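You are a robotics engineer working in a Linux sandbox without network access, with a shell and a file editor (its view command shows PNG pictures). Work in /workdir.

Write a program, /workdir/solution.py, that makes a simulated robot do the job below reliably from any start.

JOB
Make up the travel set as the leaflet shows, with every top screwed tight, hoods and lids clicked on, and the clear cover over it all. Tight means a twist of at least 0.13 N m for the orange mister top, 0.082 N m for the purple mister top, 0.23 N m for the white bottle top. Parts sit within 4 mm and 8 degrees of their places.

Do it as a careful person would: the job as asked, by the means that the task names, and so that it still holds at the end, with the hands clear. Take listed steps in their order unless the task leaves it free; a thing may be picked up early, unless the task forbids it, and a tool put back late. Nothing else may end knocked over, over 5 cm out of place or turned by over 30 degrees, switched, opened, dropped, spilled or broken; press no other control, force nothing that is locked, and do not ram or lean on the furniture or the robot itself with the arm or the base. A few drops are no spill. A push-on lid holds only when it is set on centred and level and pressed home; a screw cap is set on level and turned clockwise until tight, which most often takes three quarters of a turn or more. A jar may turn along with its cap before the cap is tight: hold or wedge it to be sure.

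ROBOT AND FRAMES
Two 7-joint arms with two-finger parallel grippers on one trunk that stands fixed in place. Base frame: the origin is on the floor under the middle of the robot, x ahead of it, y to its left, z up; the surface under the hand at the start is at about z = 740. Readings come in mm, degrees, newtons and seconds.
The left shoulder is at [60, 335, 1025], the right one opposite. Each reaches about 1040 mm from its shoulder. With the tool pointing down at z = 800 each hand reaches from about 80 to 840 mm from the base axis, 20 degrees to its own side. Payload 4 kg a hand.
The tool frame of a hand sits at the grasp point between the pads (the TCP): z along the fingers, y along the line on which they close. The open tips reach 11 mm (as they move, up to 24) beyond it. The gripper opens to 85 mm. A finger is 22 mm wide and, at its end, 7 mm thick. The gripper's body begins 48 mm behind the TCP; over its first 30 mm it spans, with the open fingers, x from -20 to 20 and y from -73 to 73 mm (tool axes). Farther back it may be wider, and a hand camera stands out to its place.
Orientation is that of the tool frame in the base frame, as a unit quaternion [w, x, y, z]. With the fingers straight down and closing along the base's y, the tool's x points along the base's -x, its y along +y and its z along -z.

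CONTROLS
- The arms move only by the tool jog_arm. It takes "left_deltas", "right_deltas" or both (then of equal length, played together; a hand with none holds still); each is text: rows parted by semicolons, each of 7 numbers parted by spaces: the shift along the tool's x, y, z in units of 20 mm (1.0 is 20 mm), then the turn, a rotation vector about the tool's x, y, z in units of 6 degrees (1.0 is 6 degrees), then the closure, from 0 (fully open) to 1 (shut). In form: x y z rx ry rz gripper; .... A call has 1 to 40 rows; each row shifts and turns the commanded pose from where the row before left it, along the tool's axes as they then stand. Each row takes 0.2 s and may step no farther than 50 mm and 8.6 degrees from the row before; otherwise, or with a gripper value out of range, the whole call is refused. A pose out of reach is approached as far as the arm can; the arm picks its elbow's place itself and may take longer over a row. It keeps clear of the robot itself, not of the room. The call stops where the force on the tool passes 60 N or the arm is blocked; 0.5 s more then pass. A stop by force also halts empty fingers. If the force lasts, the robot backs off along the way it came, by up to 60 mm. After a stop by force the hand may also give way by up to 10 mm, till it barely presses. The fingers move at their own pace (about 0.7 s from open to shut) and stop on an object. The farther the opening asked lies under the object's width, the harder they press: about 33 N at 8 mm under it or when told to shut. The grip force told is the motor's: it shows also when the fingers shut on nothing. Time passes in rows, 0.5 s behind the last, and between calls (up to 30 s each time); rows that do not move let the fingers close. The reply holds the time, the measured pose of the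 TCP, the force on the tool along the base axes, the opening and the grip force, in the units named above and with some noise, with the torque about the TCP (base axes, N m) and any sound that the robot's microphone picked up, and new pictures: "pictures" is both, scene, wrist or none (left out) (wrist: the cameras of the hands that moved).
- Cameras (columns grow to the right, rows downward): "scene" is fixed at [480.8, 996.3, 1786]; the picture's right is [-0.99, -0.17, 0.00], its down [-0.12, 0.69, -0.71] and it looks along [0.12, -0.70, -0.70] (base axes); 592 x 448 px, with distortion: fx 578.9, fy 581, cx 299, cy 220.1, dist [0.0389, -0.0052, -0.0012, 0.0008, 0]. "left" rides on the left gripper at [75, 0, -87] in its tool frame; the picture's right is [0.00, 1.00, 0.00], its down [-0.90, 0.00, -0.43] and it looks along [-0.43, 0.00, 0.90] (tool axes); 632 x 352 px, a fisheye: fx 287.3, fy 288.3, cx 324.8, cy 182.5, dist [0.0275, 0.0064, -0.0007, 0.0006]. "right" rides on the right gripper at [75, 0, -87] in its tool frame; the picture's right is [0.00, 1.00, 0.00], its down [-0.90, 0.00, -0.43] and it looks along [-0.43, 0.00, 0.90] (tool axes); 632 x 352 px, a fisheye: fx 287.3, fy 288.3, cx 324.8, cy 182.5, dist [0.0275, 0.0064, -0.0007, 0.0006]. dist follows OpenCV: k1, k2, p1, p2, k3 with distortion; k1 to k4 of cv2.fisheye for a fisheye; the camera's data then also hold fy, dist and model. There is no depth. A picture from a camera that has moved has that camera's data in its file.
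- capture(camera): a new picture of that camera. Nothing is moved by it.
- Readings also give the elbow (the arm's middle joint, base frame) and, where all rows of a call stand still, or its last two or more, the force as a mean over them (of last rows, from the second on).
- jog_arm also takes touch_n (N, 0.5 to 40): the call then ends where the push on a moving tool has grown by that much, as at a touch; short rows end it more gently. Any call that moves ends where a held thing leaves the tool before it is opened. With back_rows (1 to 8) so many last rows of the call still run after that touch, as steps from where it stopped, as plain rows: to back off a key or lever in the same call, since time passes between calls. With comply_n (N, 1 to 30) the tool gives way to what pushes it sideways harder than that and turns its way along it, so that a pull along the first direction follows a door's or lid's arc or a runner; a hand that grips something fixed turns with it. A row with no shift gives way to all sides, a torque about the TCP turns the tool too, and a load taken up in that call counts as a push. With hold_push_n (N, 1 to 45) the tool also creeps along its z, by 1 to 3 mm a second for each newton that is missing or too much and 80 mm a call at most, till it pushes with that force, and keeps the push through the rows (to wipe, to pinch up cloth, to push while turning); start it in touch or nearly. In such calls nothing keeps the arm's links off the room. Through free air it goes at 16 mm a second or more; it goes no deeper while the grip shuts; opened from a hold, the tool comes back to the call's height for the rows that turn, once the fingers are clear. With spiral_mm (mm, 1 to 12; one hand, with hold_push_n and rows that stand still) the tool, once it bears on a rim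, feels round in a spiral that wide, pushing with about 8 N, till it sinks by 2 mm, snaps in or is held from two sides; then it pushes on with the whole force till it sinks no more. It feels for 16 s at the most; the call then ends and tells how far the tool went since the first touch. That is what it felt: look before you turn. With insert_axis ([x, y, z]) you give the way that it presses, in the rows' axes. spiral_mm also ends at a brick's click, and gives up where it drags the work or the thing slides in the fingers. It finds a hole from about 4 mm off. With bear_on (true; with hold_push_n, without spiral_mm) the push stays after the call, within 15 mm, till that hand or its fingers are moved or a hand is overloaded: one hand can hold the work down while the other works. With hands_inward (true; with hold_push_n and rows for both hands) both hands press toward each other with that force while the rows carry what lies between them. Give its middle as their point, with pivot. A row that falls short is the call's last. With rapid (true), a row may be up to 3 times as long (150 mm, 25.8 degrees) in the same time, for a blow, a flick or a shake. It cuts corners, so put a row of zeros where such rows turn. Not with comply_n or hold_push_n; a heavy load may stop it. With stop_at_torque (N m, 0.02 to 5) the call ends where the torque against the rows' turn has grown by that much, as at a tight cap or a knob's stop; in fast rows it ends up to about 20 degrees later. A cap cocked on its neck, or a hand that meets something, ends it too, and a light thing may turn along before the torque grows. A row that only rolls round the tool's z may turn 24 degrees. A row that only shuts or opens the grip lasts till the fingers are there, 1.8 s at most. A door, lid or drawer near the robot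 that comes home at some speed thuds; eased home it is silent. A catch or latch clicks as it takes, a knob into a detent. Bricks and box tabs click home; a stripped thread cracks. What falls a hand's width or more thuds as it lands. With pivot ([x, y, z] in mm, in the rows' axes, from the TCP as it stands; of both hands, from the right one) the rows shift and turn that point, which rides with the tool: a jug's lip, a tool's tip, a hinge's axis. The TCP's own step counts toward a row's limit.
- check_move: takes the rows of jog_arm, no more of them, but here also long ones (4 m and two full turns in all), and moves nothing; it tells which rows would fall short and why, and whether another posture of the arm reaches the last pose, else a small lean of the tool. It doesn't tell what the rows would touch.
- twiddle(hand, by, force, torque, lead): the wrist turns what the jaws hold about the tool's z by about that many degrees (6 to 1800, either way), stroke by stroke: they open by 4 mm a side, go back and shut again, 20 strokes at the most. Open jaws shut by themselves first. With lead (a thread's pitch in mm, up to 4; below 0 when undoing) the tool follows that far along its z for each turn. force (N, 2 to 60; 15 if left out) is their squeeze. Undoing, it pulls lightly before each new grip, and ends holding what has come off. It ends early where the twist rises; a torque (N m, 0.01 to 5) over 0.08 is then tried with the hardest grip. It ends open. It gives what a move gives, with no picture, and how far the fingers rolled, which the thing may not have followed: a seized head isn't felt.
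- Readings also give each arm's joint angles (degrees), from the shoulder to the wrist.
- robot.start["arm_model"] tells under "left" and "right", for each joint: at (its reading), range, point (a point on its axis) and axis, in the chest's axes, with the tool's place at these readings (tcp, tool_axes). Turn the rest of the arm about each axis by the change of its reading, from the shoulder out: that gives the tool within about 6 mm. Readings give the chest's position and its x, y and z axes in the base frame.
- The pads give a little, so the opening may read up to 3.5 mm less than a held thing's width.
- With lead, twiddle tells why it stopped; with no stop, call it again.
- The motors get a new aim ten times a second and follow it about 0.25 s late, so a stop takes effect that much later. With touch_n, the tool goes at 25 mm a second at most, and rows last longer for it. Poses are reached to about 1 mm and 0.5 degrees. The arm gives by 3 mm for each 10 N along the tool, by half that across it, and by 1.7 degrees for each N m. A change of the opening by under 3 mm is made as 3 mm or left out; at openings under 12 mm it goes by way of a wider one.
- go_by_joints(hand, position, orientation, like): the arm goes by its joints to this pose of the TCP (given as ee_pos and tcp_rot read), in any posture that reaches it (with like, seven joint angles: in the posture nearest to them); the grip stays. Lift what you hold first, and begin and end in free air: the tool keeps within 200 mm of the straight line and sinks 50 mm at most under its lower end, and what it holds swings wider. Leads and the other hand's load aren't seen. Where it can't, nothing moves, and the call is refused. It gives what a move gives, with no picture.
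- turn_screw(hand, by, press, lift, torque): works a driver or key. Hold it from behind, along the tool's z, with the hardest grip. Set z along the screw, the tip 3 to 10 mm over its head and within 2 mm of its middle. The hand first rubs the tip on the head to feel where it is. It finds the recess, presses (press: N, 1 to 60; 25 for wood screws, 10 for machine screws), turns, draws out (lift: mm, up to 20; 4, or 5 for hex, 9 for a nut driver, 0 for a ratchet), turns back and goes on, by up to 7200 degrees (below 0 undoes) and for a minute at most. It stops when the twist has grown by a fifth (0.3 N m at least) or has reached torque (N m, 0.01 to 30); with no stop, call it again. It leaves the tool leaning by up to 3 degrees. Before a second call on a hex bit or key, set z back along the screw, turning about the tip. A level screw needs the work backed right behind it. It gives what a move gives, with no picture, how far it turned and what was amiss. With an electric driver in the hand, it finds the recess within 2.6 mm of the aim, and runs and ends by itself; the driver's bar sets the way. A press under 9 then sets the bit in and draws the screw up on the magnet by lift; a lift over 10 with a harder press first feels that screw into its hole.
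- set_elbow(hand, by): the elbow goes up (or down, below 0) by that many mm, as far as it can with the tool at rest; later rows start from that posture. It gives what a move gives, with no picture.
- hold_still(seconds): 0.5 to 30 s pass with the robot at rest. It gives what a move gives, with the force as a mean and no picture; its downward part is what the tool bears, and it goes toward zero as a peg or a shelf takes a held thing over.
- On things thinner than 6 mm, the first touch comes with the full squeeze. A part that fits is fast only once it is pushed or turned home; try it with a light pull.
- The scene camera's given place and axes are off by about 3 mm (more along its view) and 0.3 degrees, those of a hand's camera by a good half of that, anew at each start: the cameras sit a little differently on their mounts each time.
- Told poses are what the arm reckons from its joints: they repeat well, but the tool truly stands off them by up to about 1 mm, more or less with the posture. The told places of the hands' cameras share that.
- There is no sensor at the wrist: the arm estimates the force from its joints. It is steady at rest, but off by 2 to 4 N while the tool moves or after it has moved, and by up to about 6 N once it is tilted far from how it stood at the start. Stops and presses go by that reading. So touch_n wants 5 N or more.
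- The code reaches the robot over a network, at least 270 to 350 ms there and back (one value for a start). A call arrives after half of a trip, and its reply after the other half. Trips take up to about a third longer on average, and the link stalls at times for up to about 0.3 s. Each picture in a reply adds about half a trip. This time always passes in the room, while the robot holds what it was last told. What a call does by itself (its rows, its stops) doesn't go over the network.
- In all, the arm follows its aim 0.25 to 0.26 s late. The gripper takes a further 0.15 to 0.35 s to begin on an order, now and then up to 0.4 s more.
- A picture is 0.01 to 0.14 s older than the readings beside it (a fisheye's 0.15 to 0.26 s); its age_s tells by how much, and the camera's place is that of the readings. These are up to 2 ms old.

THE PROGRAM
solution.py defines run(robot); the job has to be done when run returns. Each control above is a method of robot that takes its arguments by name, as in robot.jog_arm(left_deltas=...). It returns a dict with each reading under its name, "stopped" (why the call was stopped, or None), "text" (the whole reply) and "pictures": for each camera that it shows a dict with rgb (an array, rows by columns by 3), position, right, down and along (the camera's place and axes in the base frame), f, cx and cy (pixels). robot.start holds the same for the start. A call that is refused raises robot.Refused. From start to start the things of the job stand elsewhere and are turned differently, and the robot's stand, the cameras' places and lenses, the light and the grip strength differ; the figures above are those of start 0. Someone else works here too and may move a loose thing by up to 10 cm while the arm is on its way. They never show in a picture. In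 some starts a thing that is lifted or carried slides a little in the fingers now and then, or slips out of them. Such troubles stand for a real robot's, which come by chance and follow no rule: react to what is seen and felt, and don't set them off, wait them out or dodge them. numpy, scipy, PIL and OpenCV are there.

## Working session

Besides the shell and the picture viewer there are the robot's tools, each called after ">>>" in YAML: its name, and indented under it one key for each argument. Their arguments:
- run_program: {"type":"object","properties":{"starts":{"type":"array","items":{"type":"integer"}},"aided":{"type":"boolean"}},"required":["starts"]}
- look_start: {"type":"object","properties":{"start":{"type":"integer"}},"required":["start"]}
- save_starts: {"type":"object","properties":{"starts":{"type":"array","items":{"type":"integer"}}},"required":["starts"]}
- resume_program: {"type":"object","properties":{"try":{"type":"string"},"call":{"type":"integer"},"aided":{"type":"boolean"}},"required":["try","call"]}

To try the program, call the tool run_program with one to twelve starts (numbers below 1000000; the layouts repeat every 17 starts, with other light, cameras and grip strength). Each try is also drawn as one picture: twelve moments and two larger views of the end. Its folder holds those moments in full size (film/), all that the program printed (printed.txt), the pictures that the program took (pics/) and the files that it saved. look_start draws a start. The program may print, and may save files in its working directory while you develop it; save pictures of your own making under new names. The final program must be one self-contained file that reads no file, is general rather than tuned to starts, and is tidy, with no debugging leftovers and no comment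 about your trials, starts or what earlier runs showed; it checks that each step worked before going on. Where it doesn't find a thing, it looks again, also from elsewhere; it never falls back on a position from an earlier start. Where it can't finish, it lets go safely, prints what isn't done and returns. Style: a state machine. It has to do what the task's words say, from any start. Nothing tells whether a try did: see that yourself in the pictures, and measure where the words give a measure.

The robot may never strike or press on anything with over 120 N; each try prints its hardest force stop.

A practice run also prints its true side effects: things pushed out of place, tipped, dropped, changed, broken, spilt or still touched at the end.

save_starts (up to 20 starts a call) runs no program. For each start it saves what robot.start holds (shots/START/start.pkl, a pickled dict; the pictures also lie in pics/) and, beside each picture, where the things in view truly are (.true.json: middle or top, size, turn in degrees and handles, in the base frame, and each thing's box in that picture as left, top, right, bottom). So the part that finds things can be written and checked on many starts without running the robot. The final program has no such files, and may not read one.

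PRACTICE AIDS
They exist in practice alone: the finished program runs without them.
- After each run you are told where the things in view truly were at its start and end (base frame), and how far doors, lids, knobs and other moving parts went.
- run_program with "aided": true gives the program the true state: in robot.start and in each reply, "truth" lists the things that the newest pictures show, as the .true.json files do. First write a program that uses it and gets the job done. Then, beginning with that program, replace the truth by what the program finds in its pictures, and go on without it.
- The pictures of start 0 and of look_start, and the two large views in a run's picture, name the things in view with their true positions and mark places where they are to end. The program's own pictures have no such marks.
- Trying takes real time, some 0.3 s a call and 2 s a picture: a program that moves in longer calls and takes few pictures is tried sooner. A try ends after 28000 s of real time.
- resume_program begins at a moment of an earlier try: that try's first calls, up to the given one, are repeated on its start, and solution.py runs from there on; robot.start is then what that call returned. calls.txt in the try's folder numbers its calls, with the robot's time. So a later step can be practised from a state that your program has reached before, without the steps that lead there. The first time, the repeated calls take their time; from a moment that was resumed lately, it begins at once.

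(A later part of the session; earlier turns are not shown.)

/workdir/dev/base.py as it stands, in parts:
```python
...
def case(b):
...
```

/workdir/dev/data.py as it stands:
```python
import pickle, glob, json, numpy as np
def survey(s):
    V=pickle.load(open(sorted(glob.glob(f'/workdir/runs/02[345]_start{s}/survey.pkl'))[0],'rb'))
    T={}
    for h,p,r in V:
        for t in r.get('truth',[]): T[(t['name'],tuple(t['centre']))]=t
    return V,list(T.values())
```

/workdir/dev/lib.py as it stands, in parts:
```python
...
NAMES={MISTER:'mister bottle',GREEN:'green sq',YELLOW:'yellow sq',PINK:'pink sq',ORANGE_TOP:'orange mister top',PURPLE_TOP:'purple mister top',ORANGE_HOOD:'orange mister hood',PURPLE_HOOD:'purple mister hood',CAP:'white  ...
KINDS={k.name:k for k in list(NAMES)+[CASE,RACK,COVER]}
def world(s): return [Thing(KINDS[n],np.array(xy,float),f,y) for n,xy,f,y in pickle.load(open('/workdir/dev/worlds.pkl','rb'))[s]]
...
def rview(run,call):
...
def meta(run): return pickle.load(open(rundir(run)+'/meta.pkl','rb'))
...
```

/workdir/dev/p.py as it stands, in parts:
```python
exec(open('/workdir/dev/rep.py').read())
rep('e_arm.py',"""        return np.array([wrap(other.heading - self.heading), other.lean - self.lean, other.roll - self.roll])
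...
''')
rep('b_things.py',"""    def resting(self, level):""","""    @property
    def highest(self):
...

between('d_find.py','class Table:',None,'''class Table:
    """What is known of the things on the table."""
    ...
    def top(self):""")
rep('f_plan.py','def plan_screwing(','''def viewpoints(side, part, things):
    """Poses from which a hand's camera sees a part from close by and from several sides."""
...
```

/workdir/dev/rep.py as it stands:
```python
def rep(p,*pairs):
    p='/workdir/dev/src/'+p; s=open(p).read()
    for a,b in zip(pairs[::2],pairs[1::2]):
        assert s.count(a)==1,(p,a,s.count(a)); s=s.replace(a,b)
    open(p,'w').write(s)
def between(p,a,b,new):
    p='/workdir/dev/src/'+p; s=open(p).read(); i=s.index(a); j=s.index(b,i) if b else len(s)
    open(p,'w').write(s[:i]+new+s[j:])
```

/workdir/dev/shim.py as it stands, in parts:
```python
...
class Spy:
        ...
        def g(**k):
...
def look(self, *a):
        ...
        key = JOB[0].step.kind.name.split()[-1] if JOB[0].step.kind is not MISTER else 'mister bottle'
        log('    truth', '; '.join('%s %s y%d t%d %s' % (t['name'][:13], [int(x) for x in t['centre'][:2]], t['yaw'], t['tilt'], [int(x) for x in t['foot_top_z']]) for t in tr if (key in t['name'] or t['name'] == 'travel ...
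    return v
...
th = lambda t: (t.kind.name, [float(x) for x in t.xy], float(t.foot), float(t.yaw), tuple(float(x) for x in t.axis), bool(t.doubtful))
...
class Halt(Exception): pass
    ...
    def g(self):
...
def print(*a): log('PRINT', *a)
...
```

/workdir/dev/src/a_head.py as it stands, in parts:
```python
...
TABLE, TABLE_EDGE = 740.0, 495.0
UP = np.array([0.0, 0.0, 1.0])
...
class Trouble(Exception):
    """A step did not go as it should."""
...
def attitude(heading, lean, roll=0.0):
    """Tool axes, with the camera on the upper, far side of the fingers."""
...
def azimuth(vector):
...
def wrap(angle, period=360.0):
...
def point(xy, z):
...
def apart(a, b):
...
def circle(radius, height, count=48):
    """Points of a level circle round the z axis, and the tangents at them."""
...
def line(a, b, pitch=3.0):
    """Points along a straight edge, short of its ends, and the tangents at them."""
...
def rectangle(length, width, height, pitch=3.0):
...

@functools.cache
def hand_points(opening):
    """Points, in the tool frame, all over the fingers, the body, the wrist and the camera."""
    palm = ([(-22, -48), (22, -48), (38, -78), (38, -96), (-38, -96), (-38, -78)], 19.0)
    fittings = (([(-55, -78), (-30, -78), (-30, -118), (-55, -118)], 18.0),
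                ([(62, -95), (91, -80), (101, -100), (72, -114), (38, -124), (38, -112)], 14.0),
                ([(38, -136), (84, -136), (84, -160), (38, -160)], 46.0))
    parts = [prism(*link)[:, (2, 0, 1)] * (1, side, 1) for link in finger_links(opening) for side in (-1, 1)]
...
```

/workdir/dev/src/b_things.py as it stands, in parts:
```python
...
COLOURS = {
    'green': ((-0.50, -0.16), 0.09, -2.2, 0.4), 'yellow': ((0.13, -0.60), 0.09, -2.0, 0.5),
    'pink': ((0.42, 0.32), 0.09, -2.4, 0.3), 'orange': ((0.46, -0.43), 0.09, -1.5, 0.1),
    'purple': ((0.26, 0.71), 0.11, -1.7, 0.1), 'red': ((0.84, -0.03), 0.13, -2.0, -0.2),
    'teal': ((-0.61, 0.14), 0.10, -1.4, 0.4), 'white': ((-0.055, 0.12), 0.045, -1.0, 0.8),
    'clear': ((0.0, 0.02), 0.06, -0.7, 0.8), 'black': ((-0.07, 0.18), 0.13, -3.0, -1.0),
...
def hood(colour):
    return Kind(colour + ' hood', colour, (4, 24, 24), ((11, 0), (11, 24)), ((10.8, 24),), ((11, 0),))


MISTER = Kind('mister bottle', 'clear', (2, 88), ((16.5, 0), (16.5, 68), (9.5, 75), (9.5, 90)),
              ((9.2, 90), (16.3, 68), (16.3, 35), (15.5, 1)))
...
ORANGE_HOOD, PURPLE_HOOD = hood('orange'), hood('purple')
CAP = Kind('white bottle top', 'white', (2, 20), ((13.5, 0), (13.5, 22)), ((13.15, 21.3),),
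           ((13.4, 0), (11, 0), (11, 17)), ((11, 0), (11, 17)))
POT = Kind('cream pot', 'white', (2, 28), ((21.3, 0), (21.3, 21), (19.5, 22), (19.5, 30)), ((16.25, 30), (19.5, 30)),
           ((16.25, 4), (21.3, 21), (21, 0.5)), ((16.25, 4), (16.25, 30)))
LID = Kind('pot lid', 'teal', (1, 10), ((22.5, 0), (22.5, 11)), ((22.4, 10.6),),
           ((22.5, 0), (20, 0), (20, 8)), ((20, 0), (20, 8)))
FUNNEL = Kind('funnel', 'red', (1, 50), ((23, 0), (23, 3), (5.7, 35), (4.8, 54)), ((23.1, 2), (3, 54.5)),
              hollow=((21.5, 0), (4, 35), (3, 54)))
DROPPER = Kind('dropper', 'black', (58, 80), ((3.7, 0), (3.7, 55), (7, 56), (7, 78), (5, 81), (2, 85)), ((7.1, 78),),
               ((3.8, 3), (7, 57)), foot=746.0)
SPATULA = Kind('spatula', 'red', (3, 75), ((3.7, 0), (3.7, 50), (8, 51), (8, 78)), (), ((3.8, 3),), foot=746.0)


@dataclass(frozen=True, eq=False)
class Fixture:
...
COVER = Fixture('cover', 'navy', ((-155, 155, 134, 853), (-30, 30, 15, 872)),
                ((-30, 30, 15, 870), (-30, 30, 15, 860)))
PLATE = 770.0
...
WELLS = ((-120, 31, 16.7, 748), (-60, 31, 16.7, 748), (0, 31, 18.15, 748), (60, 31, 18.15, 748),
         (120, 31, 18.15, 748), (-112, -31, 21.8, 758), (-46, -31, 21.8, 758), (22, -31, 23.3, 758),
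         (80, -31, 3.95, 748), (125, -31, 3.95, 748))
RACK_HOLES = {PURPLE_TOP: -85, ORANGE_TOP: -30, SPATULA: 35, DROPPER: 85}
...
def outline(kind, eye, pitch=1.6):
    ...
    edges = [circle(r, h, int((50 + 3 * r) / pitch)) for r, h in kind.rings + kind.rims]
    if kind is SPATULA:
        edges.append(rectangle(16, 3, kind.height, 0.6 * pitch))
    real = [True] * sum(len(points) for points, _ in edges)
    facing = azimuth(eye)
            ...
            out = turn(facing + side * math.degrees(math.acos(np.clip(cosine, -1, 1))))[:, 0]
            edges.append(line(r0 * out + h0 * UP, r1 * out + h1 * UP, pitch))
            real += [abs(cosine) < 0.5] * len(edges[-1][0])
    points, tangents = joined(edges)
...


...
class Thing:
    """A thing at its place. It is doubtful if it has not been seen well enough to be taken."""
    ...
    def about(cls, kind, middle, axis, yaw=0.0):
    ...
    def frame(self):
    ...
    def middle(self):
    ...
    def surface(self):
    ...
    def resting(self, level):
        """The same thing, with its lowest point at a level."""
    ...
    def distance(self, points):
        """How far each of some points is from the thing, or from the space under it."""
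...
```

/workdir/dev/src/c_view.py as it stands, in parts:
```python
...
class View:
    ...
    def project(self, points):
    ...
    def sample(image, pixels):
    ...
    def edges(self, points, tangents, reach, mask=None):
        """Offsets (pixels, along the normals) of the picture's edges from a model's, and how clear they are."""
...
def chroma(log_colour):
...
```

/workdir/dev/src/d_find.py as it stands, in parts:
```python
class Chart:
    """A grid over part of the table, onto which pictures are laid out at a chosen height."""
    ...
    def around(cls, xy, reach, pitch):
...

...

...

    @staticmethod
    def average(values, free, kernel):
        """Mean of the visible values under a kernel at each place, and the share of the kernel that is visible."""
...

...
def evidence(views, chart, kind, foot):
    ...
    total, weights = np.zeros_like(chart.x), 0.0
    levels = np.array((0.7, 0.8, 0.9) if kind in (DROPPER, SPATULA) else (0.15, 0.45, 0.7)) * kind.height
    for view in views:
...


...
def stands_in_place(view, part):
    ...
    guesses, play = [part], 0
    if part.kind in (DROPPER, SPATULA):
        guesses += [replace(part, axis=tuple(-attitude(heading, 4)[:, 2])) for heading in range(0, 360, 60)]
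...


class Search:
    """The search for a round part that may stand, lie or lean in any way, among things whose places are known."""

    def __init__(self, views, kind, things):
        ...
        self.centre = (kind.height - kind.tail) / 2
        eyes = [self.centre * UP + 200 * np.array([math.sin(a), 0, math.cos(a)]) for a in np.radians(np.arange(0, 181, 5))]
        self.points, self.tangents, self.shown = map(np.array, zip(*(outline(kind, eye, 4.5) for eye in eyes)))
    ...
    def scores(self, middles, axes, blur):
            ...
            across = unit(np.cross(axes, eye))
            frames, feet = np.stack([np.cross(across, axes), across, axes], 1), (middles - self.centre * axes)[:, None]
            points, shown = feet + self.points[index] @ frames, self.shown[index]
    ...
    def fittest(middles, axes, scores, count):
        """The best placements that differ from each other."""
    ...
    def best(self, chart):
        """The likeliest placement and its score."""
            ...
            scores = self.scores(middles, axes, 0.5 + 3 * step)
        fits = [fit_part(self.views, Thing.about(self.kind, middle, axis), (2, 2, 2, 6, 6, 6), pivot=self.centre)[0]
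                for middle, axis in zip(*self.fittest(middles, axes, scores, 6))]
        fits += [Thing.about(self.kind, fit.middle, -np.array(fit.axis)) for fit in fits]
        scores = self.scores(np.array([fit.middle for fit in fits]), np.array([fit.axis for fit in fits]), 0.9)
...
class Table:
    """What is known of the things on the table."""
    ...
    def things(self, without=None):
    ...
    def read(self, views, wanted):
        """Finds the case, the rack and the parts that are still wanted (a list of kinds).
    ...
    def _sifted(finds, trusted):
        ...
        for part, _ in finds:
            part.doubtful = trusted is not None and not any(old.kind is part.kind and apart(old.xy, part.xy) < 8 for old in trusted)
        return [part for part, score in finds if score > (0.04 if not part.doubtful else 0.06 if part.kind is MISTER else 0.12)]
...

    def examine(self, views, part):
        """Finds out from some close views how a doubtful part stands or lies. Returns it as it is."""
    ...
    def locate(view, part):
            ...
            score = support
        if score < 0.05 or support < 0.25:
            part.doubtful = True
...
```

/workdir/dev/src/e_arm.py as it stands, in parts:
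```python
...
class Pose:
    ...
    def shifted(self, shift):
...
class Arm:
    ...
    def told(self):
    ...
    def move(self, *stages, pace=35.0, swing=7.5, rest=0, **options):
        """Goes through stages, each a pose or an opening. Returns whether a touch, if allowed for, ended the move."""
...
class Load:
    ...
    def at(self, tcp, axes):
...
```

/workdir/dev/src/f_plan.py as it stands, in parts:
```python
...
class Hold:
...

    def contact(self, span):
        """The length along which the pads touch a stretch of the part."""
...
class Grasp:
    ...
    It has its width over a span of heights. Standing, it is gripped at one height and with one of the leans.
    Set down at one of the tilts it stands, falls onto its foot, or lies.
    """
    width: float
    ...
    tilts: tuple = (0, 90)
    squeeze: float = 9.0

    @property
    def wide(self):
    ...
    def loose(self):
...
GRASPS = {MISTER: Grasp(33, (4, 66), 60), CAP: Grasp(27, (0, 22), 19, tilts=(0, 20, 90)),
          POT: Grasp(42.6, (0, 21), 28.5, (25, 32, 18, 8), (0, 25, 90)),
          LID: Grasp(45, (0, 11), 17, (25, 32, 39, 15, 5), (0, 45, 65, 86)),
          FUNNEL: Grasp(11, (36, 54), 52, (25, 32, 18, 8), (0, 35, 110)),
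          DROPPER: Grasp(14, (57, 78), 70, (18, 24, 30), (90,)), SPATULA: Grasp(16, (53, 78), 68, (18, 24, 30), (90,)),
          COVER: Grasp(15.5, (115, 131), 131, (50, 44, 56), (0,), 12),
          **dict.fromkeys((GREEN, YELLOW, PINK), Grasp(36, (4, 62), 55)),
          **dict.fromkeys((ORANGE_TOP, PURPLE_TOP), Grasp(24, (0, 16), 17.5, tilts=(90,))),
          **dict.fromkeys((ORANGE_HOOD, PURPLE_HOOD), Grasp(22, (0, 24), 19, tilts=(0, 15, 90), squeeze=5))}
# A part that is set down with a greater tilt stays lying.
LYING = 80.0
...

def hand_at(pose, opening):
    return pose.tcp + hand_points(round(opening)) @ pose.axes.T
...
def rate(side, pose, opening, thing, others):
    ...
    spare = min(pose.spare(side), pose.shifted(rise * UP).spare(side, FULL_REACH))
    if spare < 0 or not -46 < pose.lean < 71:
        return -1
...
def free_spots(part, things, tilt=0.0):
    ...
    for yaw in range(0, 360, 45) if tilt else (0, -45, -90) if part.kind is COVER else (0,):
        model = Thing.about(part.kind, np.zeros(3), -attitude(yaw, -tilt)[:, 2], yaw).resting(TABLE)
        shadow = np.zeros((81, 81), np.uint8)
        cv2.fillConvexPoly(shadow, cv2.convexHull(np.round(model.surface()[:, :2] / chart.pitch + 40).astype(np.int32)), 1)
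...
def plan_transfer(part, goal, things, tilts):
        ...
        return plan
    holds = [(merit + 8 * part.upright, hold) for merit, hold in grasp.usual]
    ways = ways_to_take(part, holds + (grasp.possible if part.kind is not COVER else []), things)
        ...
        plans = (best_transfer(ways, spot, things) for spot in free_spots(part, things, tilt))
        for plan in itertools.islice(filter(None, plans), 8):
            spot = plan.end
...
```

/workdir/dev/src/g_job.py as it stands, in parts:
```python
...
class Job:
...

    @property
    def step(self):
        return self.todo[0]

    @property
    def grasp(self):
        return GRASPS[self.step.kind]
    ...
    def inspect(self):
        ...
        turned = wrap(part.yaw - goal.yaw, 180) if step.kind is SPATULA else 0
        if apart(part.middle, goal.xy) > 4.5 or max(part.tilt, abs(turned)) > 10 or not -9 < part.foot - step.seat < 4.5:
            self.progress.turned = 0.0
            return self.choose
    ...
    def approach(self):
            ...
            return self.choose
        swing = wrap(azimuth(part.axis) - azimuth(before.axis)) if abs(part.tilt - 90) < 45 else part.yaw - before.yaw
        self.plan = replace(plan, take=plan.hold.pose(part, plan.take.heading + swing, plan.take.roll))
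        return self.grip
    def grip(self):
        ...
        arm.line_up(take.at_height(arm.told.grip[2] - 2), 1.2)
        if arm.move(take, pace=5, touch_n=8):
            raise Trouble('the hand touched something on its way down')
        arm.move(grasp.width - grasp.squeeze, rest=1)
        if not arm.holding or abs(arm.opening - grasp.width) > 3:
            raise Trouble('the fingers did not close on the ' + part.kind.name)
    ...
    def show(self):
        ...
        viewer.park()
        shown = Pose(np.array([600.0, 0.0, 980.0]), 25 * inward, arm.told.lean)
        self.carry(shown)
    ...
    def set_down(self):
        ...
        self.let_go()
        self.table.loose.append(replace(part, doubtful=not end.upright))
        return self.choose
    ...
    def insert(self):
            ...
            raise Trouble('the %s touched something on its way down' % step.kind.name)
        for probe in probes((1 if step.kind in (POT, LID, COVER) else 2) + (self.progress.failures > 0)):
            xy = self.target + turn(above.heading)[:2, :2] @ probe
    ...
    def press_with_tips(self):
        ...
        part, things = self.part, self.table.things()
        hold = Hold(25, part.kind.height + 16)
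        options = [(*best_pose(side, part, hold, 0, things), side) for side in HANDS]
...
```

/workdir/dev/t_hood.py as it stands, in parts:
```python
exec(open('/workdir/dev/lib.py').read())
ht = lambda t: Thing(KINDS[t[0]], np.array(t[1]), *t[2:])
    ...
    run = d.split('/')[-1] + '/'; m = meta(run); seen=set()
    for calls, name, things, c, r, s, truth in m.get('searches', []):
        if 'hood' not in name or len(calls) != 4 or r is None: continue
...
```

```bash
cd /workdir/dev; cat > /tmp/e2.py <<'EOF'
exec(open('/workdir/dev/rep.py').read())
# spatula model
rep('b_things.py', '''    if kind is SPATULA:
        edges.append(rectangle(16, 3, kind.height, 0.6 * pitch))
''', '''    if kind is SPATULA:
        edges.append(rectangle(*PADDLE, kind.height, 0.6 * pitch))
''', '''            edges.append(line(r0 * out + h0 * UP, r1 * out + h1 * UP, pitch))
''', '''            if kind is SPATULA and h1 == kind.height:
                out = np.sign(out) * (*PADDLE, 0) / PADDLE[0]
            edges.append(line(r0 * out + h0 * UP, r1 * out + h1 * UP, pitch))
''', '''(), ((3.8, 3),), foot=746.0)
''', '''(), ((3.8, 3),), foot=746.0)
PADDLE = (16, 3)
HOODS, STICKS = (ORANGE_HOOD, PURPLE_HOOD), (DROPPER, SPATULA)
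''', "colour, (4, 24, 24), ((11, 0)", "colour, (4, 24), ((11, 0)",
'''    @property
    def top(self):''', '''    @property
    def flipped(self):
        return Thing.about(self.kind, self.middle, -np.array(self.axis), self.yaw)

    @property
    def top(self):''')
rep('d_find.py', "np.array([math.sin(a), 0, math.cos(a)])", "np.array([0, math.sin(a), math.cos(a)])",
"np.stack([np.cross(across, axes), across, axes], 1)", "np.stack([-across, np.cross(across, axes), axes], 1)",
"fits += [Thing.about(self.kind, fit.middle, -np.array(fit.axis)) for fit in fits]", "fits += [fit.flipped for fit in fits]",
"Thing.about(self.kind, middle, axis), (2, 2, 2, 6, 6, 6), pivot=self.centre)[0]\n                for middle, axis in zip(*self.fittest(middles, axes, scores, 6))]",
"Thing.about(self.kind, middle, axis, azimuth(axis) + 90), (2, 2, 2, 6, 6, 6),\n                         pivot=self.centre)[0] for middle, axis in zip(*self.fittest(middles, axes, scores, 6))]",
"if kind in (DROPPER, SPATULA) else (0.15", "if kind in STICKS else (0.15",
"if part.kind in (DROPPER, SPATULA):", "if part.kind in STICKS:",
"apart(old.xy, part.xy) < 8 for old", "apart(old.xy, part.xy) < 12 for old",
"if score < 0.05 or support < 0.25:", "if support < (0.25 if score > 0.05 else 0.5):",
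'''class Search:''', '''def right_way_round(views, hood):
    """A hood's wall is see-through. Its closed end has the full colour from above, and looks pale from the side."""
    tint = np.array(COLOURS[hood.kind.colour][0])

    def depth_of_colour(part):
        disc = part.top + np.vstack([circle(radius, -0.5, 12)[0] for radius in (3, 7)]) @ part.frame.T
        seen = [(view, view.project(disc)) for view in views]
        colours = [(view.sample(view.log, at) - view.table)[view.sample(view.free, at) > 0.99] for view, at in seen]
        return (chroma(np.vstack(colours)) @ tint).mean() / (tint @ tint)

    standing, inverted = sorted((hood, hood.flipped), key=lambda part: part.tilt)
    if standing.tilt < 45:
        return standing if depth_of_colour(standing) > 0.73 else inverted
    return min(standing, inverted, key=depth_of_colour)


class Search:''')
between('d_find.py', "    def examine(self, views, part):", "    @staticmethod\n    def locate", '''    def level_under(self, part):
        """The height of the table, the case's plate or the floor of a well, whichever is under a part."""
        for well, (_, _, radius, floor) in enumerate(WELLS):
            if apart(part.middle, self.well(well)) < max(0, radius - part.kind.radius) + 4:
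                return floor
        return PLATE if self.case.distance(point(part.middle, TABLE)) < 0 else TABLE

    def examine(self, views, part):
        """Finds out from some close views how a doubtful part stands or lies. Returns it as it is."""
        kind = part.kind
        self.loose.remove(part)
        search = Search(views, kind, self.things())
        found, score = search.best(Chart.around(part.middle, 70, 4))
        if score > 0.06:
            in_hole = kind in STICKS and abs(found.axis[2]) > 0.95
            guesses = [found]
            if in_hole:
                foot = max(kind.foot, self.level_under(found))
                guesses = [Thing(kind, found.middle[:2], foot, yaw) for yaw in range(0, 180, 15)]
            found, support = best_fit(search.views, guesses, (2, 2, 2, 4, 4, 8), pivot=search.centre)
        if score <= 0.06 or support < (0.3 if kind is MISTER or in_hole else 0.42):
            self.refuted.append(part)
            raise Trouble('no %s is where one seemed to be' % kind.name)
        if kind in HOODS:
            found = right_way_round(views, found)
        level = self.level_under(found)
        gap = found.surface()[:, 2].min() - level
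        if in_hole:
            found.foot = foot
        elif abs(found.axis[2]) > 0.975 and kind not in RACK_HOLES and abs(gap) < 8.5:
            found = Thing.about(kind, found.middle, np.sign(found.axis[2]) * UP).resting(level)
        elif gap < 3.5 and (level == TABLE or gap > -6):
            found = found.resting(level)
        self.loose.append(found)
        return found

''')
rep('f_plan.py', '''    squeeze: float = 9.0
''', '''    squeeze: float = 9.0
    rings: int = 2
''', '''    Set down at one of the tilts it stands, falls onto its foot, or lies.
''', '''    Set down at one of the tilts it stands, falls onto its foot, or lies. If it stays on the rim of its place, it
    is tried in so many rings round the aim.
''', "(0, 25, 90)),", "(0, 25, 90), rings=1),", "(0, 45, 65, 86)),", "(0, 45, 65, 86), rings=1),", "(0, 35, 110)),", "(0, 35, 110), rings=0),",
"(0,), 12),", "(0,), 12, rings=1),", "dict.fromkeys((ORANGE_HOOD, PURPLE_HOOD), Grasp", "dict.fromkeys(HOODS, Grasp")
rep('g_job.py', "probes((1 if step.kind in (POT, LID, COVER) else 2) + (self.progress.failures > 0))", "probes(self.grasp.rings + (self.progress.failures > 1))",
"hold = Hold(25, part.kind.height + 16)", "hold = Hold(25, part.kind.height + 20)",
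"        swing = wrap(azimuth(part.axis) - azimuth(before.axis)) if abs(part.tilt - 90) < 45 else part.yaw - before.yaw\n",
'''        swing = part.yaw - before.yaw if part.kind in (COVER, SPATULA) else 0.0
        if abs(part.tilt - 90) < 45:
            swing = wrap(azimuth(part.axis) - azimuth(before.axis))
''',
"        self.table.loose.append(replace(part, doubtful=not end.upright))", "        self.table.loose.append(replace(part, doubtful=part.kind is not COVER))",
'''        if arm.move(take, pace=5, touch_n=8):
            raise Trouble('the hand touched something on its way down')
        arm.move(grasp.width - grasp.squeeze, rest=1)
''', '''        # The tips go right down to the table for a thin thing that lies there, or they would ride up on it.
        thin = part.kind in STICKS and part.highest < TABLE + 20
        if arm.move(take.shifted(-6 * thin * UP), pace=2.5 if thin else 5, touch_n=8) and arm.pose.grip[2] > take.grip[2] + 3 * thin:
            raise Trouble('the hand touched something on its way down')
        arm.move(grasp.width - grasp.squeeze, rest=1)
''',
"25 * inward, arm.told.lean)", "25 * inward, self.plan.leave.lean)")
EOF
python /tmp/e2.py; cat > t_exam.py <<'EOF'
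exec(open('/workdir/dev/lib.py').read())
from multiprocessing import Pool
ht = lambda t: Thing(KINDS[t[0]], np.array(t[1]), *t[2:])
def T(t): return '(%.0f,%.0f,%.0f y%.0f t%.0f az%.0f)' % (*t.middle[:2], t.foot, t.yaw % 180, t.tilt, azimuth(t.axis))
def one(job):
    run, (calls, name, things, c, r, s, truth) = job
    try: views = [rview(run, c) for c in calls]
    except Exception as e: return None
    tb = Table(); th = [ht(t) for t in things]; tb.case, tb.rack, tb.loose = th[0], th[1], th[2:]
    kind = KINDS[name]; part = Thing.about(kind, point(c, 770), UP); tb.loose.append(part)
    key = NAMES[kind]; t = min([t for t in truth if key in t['name']] or [None], key=lambda t: t and apart(t['centre'], c))
    S = []; global best_fit
    bf = best_fit
    def spy(*a, **k): r = bf(*a, **k); S.append(r[1]); return r
    best_fit = spy
    try: out = T(tb.examine(views, part))
    except Trouble as e: out = 'NONE'
    best_fit = bf
    return '%s %d %s %s s%.2f | %s' % (run[:-1].replace('_start','/'), calls[-1], name[:9], out, S[0] if S else 0, t and ('%s y%d t%d z%d' % ([round(x) for x in t['centre'][:2]], t['yaw'] % 180, t['tilt'], t['foot_top_z'][0])))
jobs = []
for d in sorted(glob.glob('/workdir/runs/%s_*' % sys.argv[1])):
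    run = d.split('/')[-1] + '/'; seen = set()
    for e in meta(run).get('searches', []):
        key = (e[1], tuple(np.round(np.array(e[3]) / 25)))
        if len(e[0]) == 4 and any(k in e[1] for k in sys.argv[2:]) and key not in seen: seen.add(key); jobs.append((run, e))
with Pool(2) as p:
    for r in p.imap(one, jobs):
        if r: print(r)
EOF
time python t_exam.py 041 spatula dropper hood
```

```text
041/0 367 orange ho (561,-189,751 y36 t90 az-53) s0.70 | [560, -190] y37 t90 z738
041/0 387 orange ho (596,-170,751 y0 t87 az-90) s0.67 | [596, -170] y0 t90 z737
041/0 616 orange ho (550,37,764 y0 t180 az-180) s0.78 | [605, 60] y78 t180 z740
041/0 1401 spatula (746,-302,746 y69 t1 az-33) s0.51 | [746, -302] y66 t1 z746
041/10 364 purple ho (727,122,843 y69 t11 az-26) s0.73 | [729, 121] y136 t0 z843
041/10 1051 dropper (832,-330,746 y60 t3 az38) s0.54 | [833, -331] y104 t3 z746
041/10 1092 spatula (804,-287,746 y122 t1 az-22) s0.53 | [806, -288] y121 t0 z746
041/10 1114 spatula (804,-287,746 y123 t1 az-7) s0.50 | [806, -288] y121 t0 z746
041/10 1167 spatula (689,-280,748 y142 t90 az-117) s0.76 | [689, -281] y153 t90 z739
041/11 324 orange ho (601,-174,764 y0 t180 az-180) s0.66 | [601, -174] y26 t180 z740
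041/11 1498 purple ho (720,-136,764 y0 t180 az-180) s0.60 | [721, -136] y12 t180 z740
041/11 1518 purple ho (588,-73,751 y135 t89 az45) s0.59 | [588, -73] y134 t90 z736
041/12 620 purple ho (757,126,842 y116 t11 az-159) s0.67 | [755, 124] y97 t0 z843
041/13 377 orange ho (714,166,841 y65 t14 az153) s0.62 | [712, 167] y115 t0 z843
041/13 1160 spatula (754,-327,746 y107 t1 az81) s0.52 | [755, -328] y111 t0 z746
041/13 1191 spatula (840,-322,748 y35 t90 az-40) s0.82 | [842, -324] y50 t90 z738
041/13 1209 spatula (654,-331,752 y1 t93 az-88) s0.79 | [654, -333] y2 t90 z738
041/14 447 purple ho (727,-435,764 y0 t180 az-180) s0.63 | [728, -435] y7 t180 z740
041/14 469 purple ho (727,-436,764 y0 t180 az-180) s0.67 | [728, -435] y7 t180 z740
041/2 1199 dropper (756,-363,746 y75 t2 az-11) s0.50 | [756, -363] y89 t7 z745
041/2 1223 spatula (763,-317,746 y78 t1 az159) s0.59 | [764, -317] y77 t0 z746
041/2 1245 spatula (763,-317,746 y88 t2 az10) s0.50 | [764, -317] y77 t0 z746
041/2 1369 spatula (767,-315,746 y44 t6 az41) s0.54 | [767, -316] y42 t6 z745
041/5 379 orange ho (492,-328,764 y0 t180 az-180) s0.77 | [491, -328] y9 t180 z740
041/5 467 orange ho NONE s0.35 | [491, -328] y9 t180 z740
041/5 568 purple ho (769,99,843 y93 t16 az161) s0.67 | [767, 99] y111 t0 z843
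041/6 439 orange ho (676,-231,764 y0 t180 az-180) s0.68 | [669, -191] y110 t0 z869
041/6 1786 purple ho (730,96,838 y79 t11 az175) s0.59 | [729, 94] y109 t0 z843
041/7 402 purple ho (699,-52,782 y124 t92 az34) s0.71 | [699, -51] y124 t90 z767
041/7 420 purple ho (595,-25,764 y0 t180 az-180) s0.64 | [595, -24] y43 t180 z740
041/8 437 purple ho (701,102,843 y57 t11 az-29) s0.61 | [704, 100] y121 t0 z843
041/8 1196 spatula (778,-308,746 y67 t1 az127) s0.47 | [779, -308] y67 t0 z746
041/8 1344 spatula (634,-196,748 y145 t90 az-116) s0.73 | [634, -197] y154 t90 z740
041/9 1238 dropper (576,-181,745 y52 t88 az142) s0.61 | [577, -181] y51 t87 z734
041/9 1257 dropper (609,-224,744 y179 t85 az89) s0.64 | [610, -222] y178 t87 z734
041/9 1285 spatula (754,-342,746 y119 t3 az-161) s0.46 | [754, -339] y117 t6 z746
041/9 1330 spatula (610,-108,778 y58 t90 az-30) s0.73 | [612, -109] y60 t90 z768
real	0m34.235s
user	1m3.209s
sys	0m3.617s
```

```bash
cd /workdir/dev; cat > /tmp/e3.py <<'EOF'
exec(open('/workdir/dev/rep.py').read())
rep('g_job.py', '''        if apart(part.middle, goal.xy) > 4.5 or max(part.tilt, abs(turned)) > 10 or not -9 < part.foot - step.seat < 4.5:
''', '''        askew = max(part.tilt, abs(turned)) > (20 if step.kind in HOODS else 10)
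        if askew or apart(part.middle, goal.xy) > 4.5 or not -9 < part.foot - step.seat < 4.5:
''')
EOF
python /tmp/e3.py; cat > t_stuck.py <<'EOF'
exec(open('/workdir/dev/lib.py').read())
import time
ht = lambda t: Thing(KINDS[t[0]], np.array(t[1]), *t[2:])
def T(t): return '%s(%.0f,%.0f,%.0f y%.0f t%.0f az%.0f)' % (t.kind.name[:9], *t.middle[:2], t.foot, t.yaw % 180, t.tilt, azimuth(t.axis))
def state(run, call):
    d = meta(run)['states'][call]; tb = Table(); tb.case, tb.rack = ht(d['case']), ht(d['rack']); tb.loose = [ht(t) for t in d['loose']]; tb.placed = [(w, ht(t)) for w, t in d['placed']]
    step = STEPS[d['todo'][0]]; part = tb.loose[-1]
    return tb, step, part, Thing(step.kind, tb.well(step.well), step.seat, tb.case.yaw)
if __name__ == '__main__':
  for s, call in ((7, 154), (9, 143), (5, 379), (14, 447), (11, 324), (10, 1167), (6, 262)):
    tb, step, part, goal = state('041_start%d/' % s, call); things = tb.things(part); g = GRASPS[part.kind]; t0 = time.time()
    if part.kind is SPATULA: part = part.resting(TABLE)
    ways = ways_to_take(part, g.usual + g.possible, things)
    plan = plan_transfer(part, goal, things, g.tilts)
    print(s, T(part), 'ways', len(ways), sorted({(w[2][0], int(round(w[4].lean))) for w in ways})[:12], plan and T(plan.end), '%.0fs' % (time.time() - t0))
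    print('    near', [(o.kind.name[:8], round(float(o.distance(part.surface()).min()))) for o in things if o.distance(part.surface()).min() < 45])
EOF
python t_stuck.py
```

```text
7 orange mi(669,-145,753 y180 t92 az30) ways 0 [] None 6s
    near [('case', 13), ('rack', 6), ('purple m', 22), ('pink bot', 40)]
9 orange mi(882,-266,752 y180 t89 az-96) ways 0 [] None 2s
    near []
5 orange ho(492,-328,764 y0 t180 az-180) ways 36 [('l', 15), ('l', 25), ('l', 35), ('l', 45), ('l', 55), ('l', 65), ('r', -45), ('r', -35), ('r', -25), ('r', -15), ('r', -5), ('r', 5)] None 20s
    near []
14 purple ho(727,-435,764 y0 t180 az-180) ways 24 [('r', -45), ('r', -35), ('r', -25), ('r', -15), ('r', -5), ('r', 5), ('r', 15), ('r', 25), ('r', 35), ('r', 45), ('r', 55), ('r', 65)] None 19s
    near []
11 orange ho(601,-174,764 y0 t180 az-180) ways 38 [('l', 5), ('l', 15), ('l', 25), ('l', 35), ('l', 45), ('l', 55), ('l', 65), ('r', -45), ('r', -35), ('r', -25), ('r', -15), ('r', -5)] None 24s
    near [('white bo', 13)]
10 spatula(689,-281,750 y121 t91 az-117) ways 18 [('r', -14), ('r', -4), ('r', 6), ('r', 16), ('r', 26), ('r', 36), ('r', 46), ('r', 56), ('r', 66)] spatula(665,-265,748 y90 t90 az90) 5s
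    near [('rack', 31)]
6 purple mi(844,-37,770 y180 t130 az-164) ways 2 [('r', 25), ('r', 26)] None 7s
    near [('case', 23)]
```

```bash
cd /workdir/dev; cat > /tmp/t2.py <<'EOF'
__name__='x'
exec(open('/workdir/dev/t_stuck.py').read())
from multiprocessing import Pool
for s, call in ((5, 379), (14, 447), (11, 324)):
    tb, step, part, goal = state('041_start%d/' % s, call); things = tb.things(part); g = GRASPS[part.kind]
    ways = ways_to_take(part, g.usual + g.possible, things)
    spots = free_spots(part, things, 90); out=[]
    for sp in spots:
        p = best_transfer(ways, sp, things)
        if p: out.append('%d,%d az%d %s%d%s' % (*sp.middle[:2], azimuth(sp.axis), p.side[0], p.leave.lean, ' OK' if plan_transfer(sp, goal, things, (0, 15)) else ''))
    print(s, len(spots), out, flush=True)
EOF
time python /tmp/t2.py
```

```text
5 48 []
14 48 []
11 48 []
real	0m29.348s
user	0m29.484s
sys	0m0.056s
```

```bash
cd /workdir/dev; cat > /tmp/e4.py <<'EOF'
exec(open('/workdir/dev/rep.py').read())
between('f_plan.py', "    holds = [(merit + 8 * part.upright, hold) for merit, hold in grasp.usual]", "        for plan in itertools.islice(", '''    holds = [(merit + 8 * part.upright, hold) for merit, hold in grasp.usual] + (part.kind is not COVER) * grasp.possible
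    for tilt in tilts:
        ways = ways_to_take(part, [(merit, hold) for merit, hold in holds if hold.serves(part.kind, tilt)], things)
        plans = (best_transfer(ways, spot, things) for spot in free_spots(part, things, tilt))
''')
rep('f_plan.py', "itertools.islice(filter(None, plans), 8)", "itertools.islice(filter(None, plans), 16)",
'''    def contact(self, span):''', '''    def serves(self, kind, tilt):
        """Whether a hand with this hold can leave a part on the table at a tilt."""
        poses = [self.pose(tilted(kind, tilt, 0), heading) for heading in (0, 180)]
        return any(LEANS[0] < pose.lean < LEANS[1] and hand_at(pose, GRASPS[kind].loose)[:, 2].min() > TABLE + 1 for pose in poses)

    def contact(self, span):''',
"not -46 < pose.lean < 71", "not LEANS[0] < pose.lean < LEANS[1]",
"# A part that is set down with a greater tilt", "# The least and the greatest lean of a hand at work.\nLEANS = (-46, 71)\n# A part that is set down with a greater tilt",
"        model = Thing.about(part.kind, np.zeros(3), -attitude(yaw, -tilt)[:, 2], yaw).resting(TABLE)\n", "        model = tilted(part.kind, tilt, yaw)\n",
'''def hand_at(pose, opening):''', '''@functools.cache
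def tilted(kind, tilt, heading):
    """A part that rests on the table with its middle over the origin, and leans toward a heading."""
    return Thing.about(kind, np.zeros(3), -attitude(heading, -tilt)[:, 2], heading).resting(TABLE)


def hand_at(pose, opening):''')
EOF
python /tmp/e4.py; time python t_stuck.py | grep -v near | sed 's/\[.*\]//'; time python t_plan.py 2>&1 | tail -18 | cut -c1-200
```

```text
7 orange mi(669,-145,753 y180 t92 az30) ways 0  None 4s
9 orange mi(882,-266,752 y180 t89 az-96) ways 0  None 2s
5 orange ho(492,-328,764 y0 t180 az-180) ways 36  orange ho(555,-330,751 y90 t90 az90) 15s
14 purple ho(727,-435,764 y0 t180 az-180) ways 24  purple ho(695,-335,751 y0 t90 az-0) 12s
11 orange ho(601,-174,764 y0 t180 az-180) ways 38  orange ho(565,-190,751 y135 t90 az135) 16s
10 spatula(689,-281,750 y121 t91 az-117) ways 18  spatula(665,-265,748 y90 t90 az90) 4s
6 purple mi(844,-37,770 y180 t130 az-164) ways 2  purple mi(555,-5,752 y90 t90 az-90) 6s
real	0m58.829s
user	0m58.971s
sys	0m0.056s

real	0m0.253s
user	0m0.412s
sys	0m0.016s
```

```bash
cd /workdir/dev; cat t_plan.py | head -30; cat t_ladder.py | head -40
```

```text
exec(open('/workdir/dev/lib.py').read())
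import time
for s in map(int,sys.argv[1:]):
    W=[t for t in world(s) if t.xy[0]<850]; case=W[0]; out=[]; t0=time.time()
    for st in STEPS:
        goal=Thing(st.kind,case.xy if st.well is None else case.at(*WELLS[st.well][:2]),st.seat,case.yaw)
        c=sorted([t for t in W if t.kind is st.kind and t.in_order],key=lambda p:apart(p.xy,goal.xy))
        if not c: out.append('-'); continue
        for part,tilts in [(p,()) for p in c]+[(p,GRASPS[st.kind].tilts) for p in c]:
            p=plan_transfer(part,goal,[t for t in W if t is not part],tilts)
            if p: break
        txt='FAIL' if not p else '%s%d%s'%(p.side[0],p.take.lean,'' if p.end is goal else ' VIA t%d'%p.end.tilt)+('' if p.hold.short==0 and p.hold.height==GRASPS[st.kind].height else ' ODD')
        W.remove(part); W.append(goal)
        if st.twist:
            try:
                side,a,b,hold=plan_screwing(goal,case,W); txt+='[%s%d %d]'%(side[0],a.lean,a.heading-b.heading)
            except Trouble: txt+=' [FAIL]'
        if st.home: goal.foot=st.home
        out.append(txt)
    print(s,'%.0fs'%(time.time()-t0),' '.join(out),flush=True)
exec(open('/workdir/dev/t_drop.py').read().split("if __name__")[0])
import os
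P=pickle.load(open('drops.pkl','rb')) if os.path.exists('drops.pkl') else {}
for tag,run,kind,centre,calls,st in cases(sys.argv[1:]):
    things=[th(st['case']),th(st['rack'])]+[th(t) for t in st['loose']]
    if tag not in P:
        t,sc=Search([rview(run,c) for c,_ in calls],kind,things).best(Chart.around(centre,70,4)); P[tag]=(t.xy,t.foot,t.axis,sc); pickle.dump(P,open('drops.pkl','wb'))
    xy,foot,axis,sc=P[tag]; part=Thing(kind,xy,foot,0,axis)
    if sc<0.1 or part.surface()[:,2].min()>800: continue
    low=part.surface()[:,2].min()
    if part.tilt<12 or part.tilt>168: part=Thing.about(kind,part.middle,UP*np.sign(axis[2]))
    if low<743: part=part.resting(TABLE)
    step=[s for s in STEPS if s.kind is kind][0]; case=things[0]; t0=time.time()
    things+= [Thing(s.kind,case.at(*WELLS[s.well][:2]),s.seat) for s in STEPS[:STEPS.index(step)] if s.well!=step.well or True]
    things=[t for t in things if t.kind in (CASE,RACK,COVER) or t.foot>741 and t.kind not in RACK_HOLES or t.kind not in [s.kind for s in STEPS[:STEPS.index(step)]] or apart(t.xy,case.xy)<130 and t.foot>820]
    goal=Thing(kind,case.at(*WELLS[step.well][:2]),step.seat,case.yaw); out='%s %s t%.0f z%.0f (%.0f,%.0f):'%(tag,kind.name[:8],part.tilt,low,*part.middle[:2])
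    if part.tilt<20 and 0 in GRASPS[kind].tilts: continue
    for n in range(4):
        p=plan_transfer(part,goal,things,GRASPS[kind].tilts)
        if not p: out+=' FAIL'; break
        spot=None if p.end is goal else p.end
        out+=' [%s L%.0f c%d %.0f/%.0f/%.0f>%.0f/%.0f t%s]'%(p.side[0],p.hold.lean,p.hold.contact(GRASPS[kind].span),p.take.heading,p.take.lean,p.take.roll,p.leave.heading,p.leave.lean,spot and round(spot.tilt))
        if not spot: break
        part=spot if spot.tilt>80 else Thing(kind,spot.middle[:2])
        if part.upright: break
    print(out,'%.0fs'%(time.time()-t0),flush=True)
```

```bash
cd /workdir/dev; cat > t_fall.py <<'EOF'
exec(open('/workdir/dev/lib.py').read())
import time
def case(seed):
    r = np.random.default_rng(seed); s = seed % 17; i = r.integers(19)
    W = [t for t in world(s) if t.xy[0] < 850]; case = W[0]
    for st in STEPS[:i + 1]:
        goal = Thing(st.kind, case.at(*WELLS[st.well][:2]), st.home or st.seat, case.yaw)
        c = sorted([t for t in W if t.kind is st.kind and t.in_order], key=lambda p: apart(p.xy, goal.xy))
        if not c: return None
        W.remove(c[0])
        if st is not STEPS[i]: W.append(goal)
    goal.foot = st.seat; kind = st.kind
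    for _ in range(200):
        tilt = 180 if kind in (CAP, POT, LID, *HOODS) and r.random() < 0.4 else 110 if kind is FUNNEL else 90
        if kind is LID: tilt = 180
        part = tilted(kind, tilt, float(r.uniform(0, 360))); part = replace(part, xy=part.xy + c[0].xy + r.uniform() * (goal.xy - c[0].xy) + r.normal(size=2) * 50)
        if part.middle[0] > TABLE_EDGE and min(o.distance(part.surface()).min() for o in W) > 0: break
    return s, part, goal, W
if __name__ == '__main__':
  for seed in range(int(sys.argv[1]), int(sys.argv[2])):
    c = case(seed)
    if not c: continue
    s, part, goal, W = c; g = GRASPS[part.kind]; t0 = time.time()
    p = plan_transfer(part, goal, W, g.tilts)
    near = sorted((round(float(o.distance(part.surface()).min())), o.kind.name[:8]) for o in W)[:2]
    print(seed, part.kind.name, '(%.0f,%.0f) t%.0f az%.0f' % (*part.middle[:2], part.tilt, azimuth(part.axis)), near, 'OK' if p else 'NOCHAIN' if ways_to_take(part, g.possible, W) else 'NOWAY', '%.0fs' % (time.time() - t0), flush=True)
EOF
(python t_plan.py 0 1 2 3 4 5 6 7 8 9 10 11 12 13 14 15 16 > /tmp/plan.txt 2>&1; python t_fall.py 100 200 > /tmp/fall2.txt 2>&1) & (python t_fall.py 0 100 > /tmp/fall1.txt 2>&1) & 
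python mk.py extra=x5.py show=0; sleep 5
```

```text
(no output)
```

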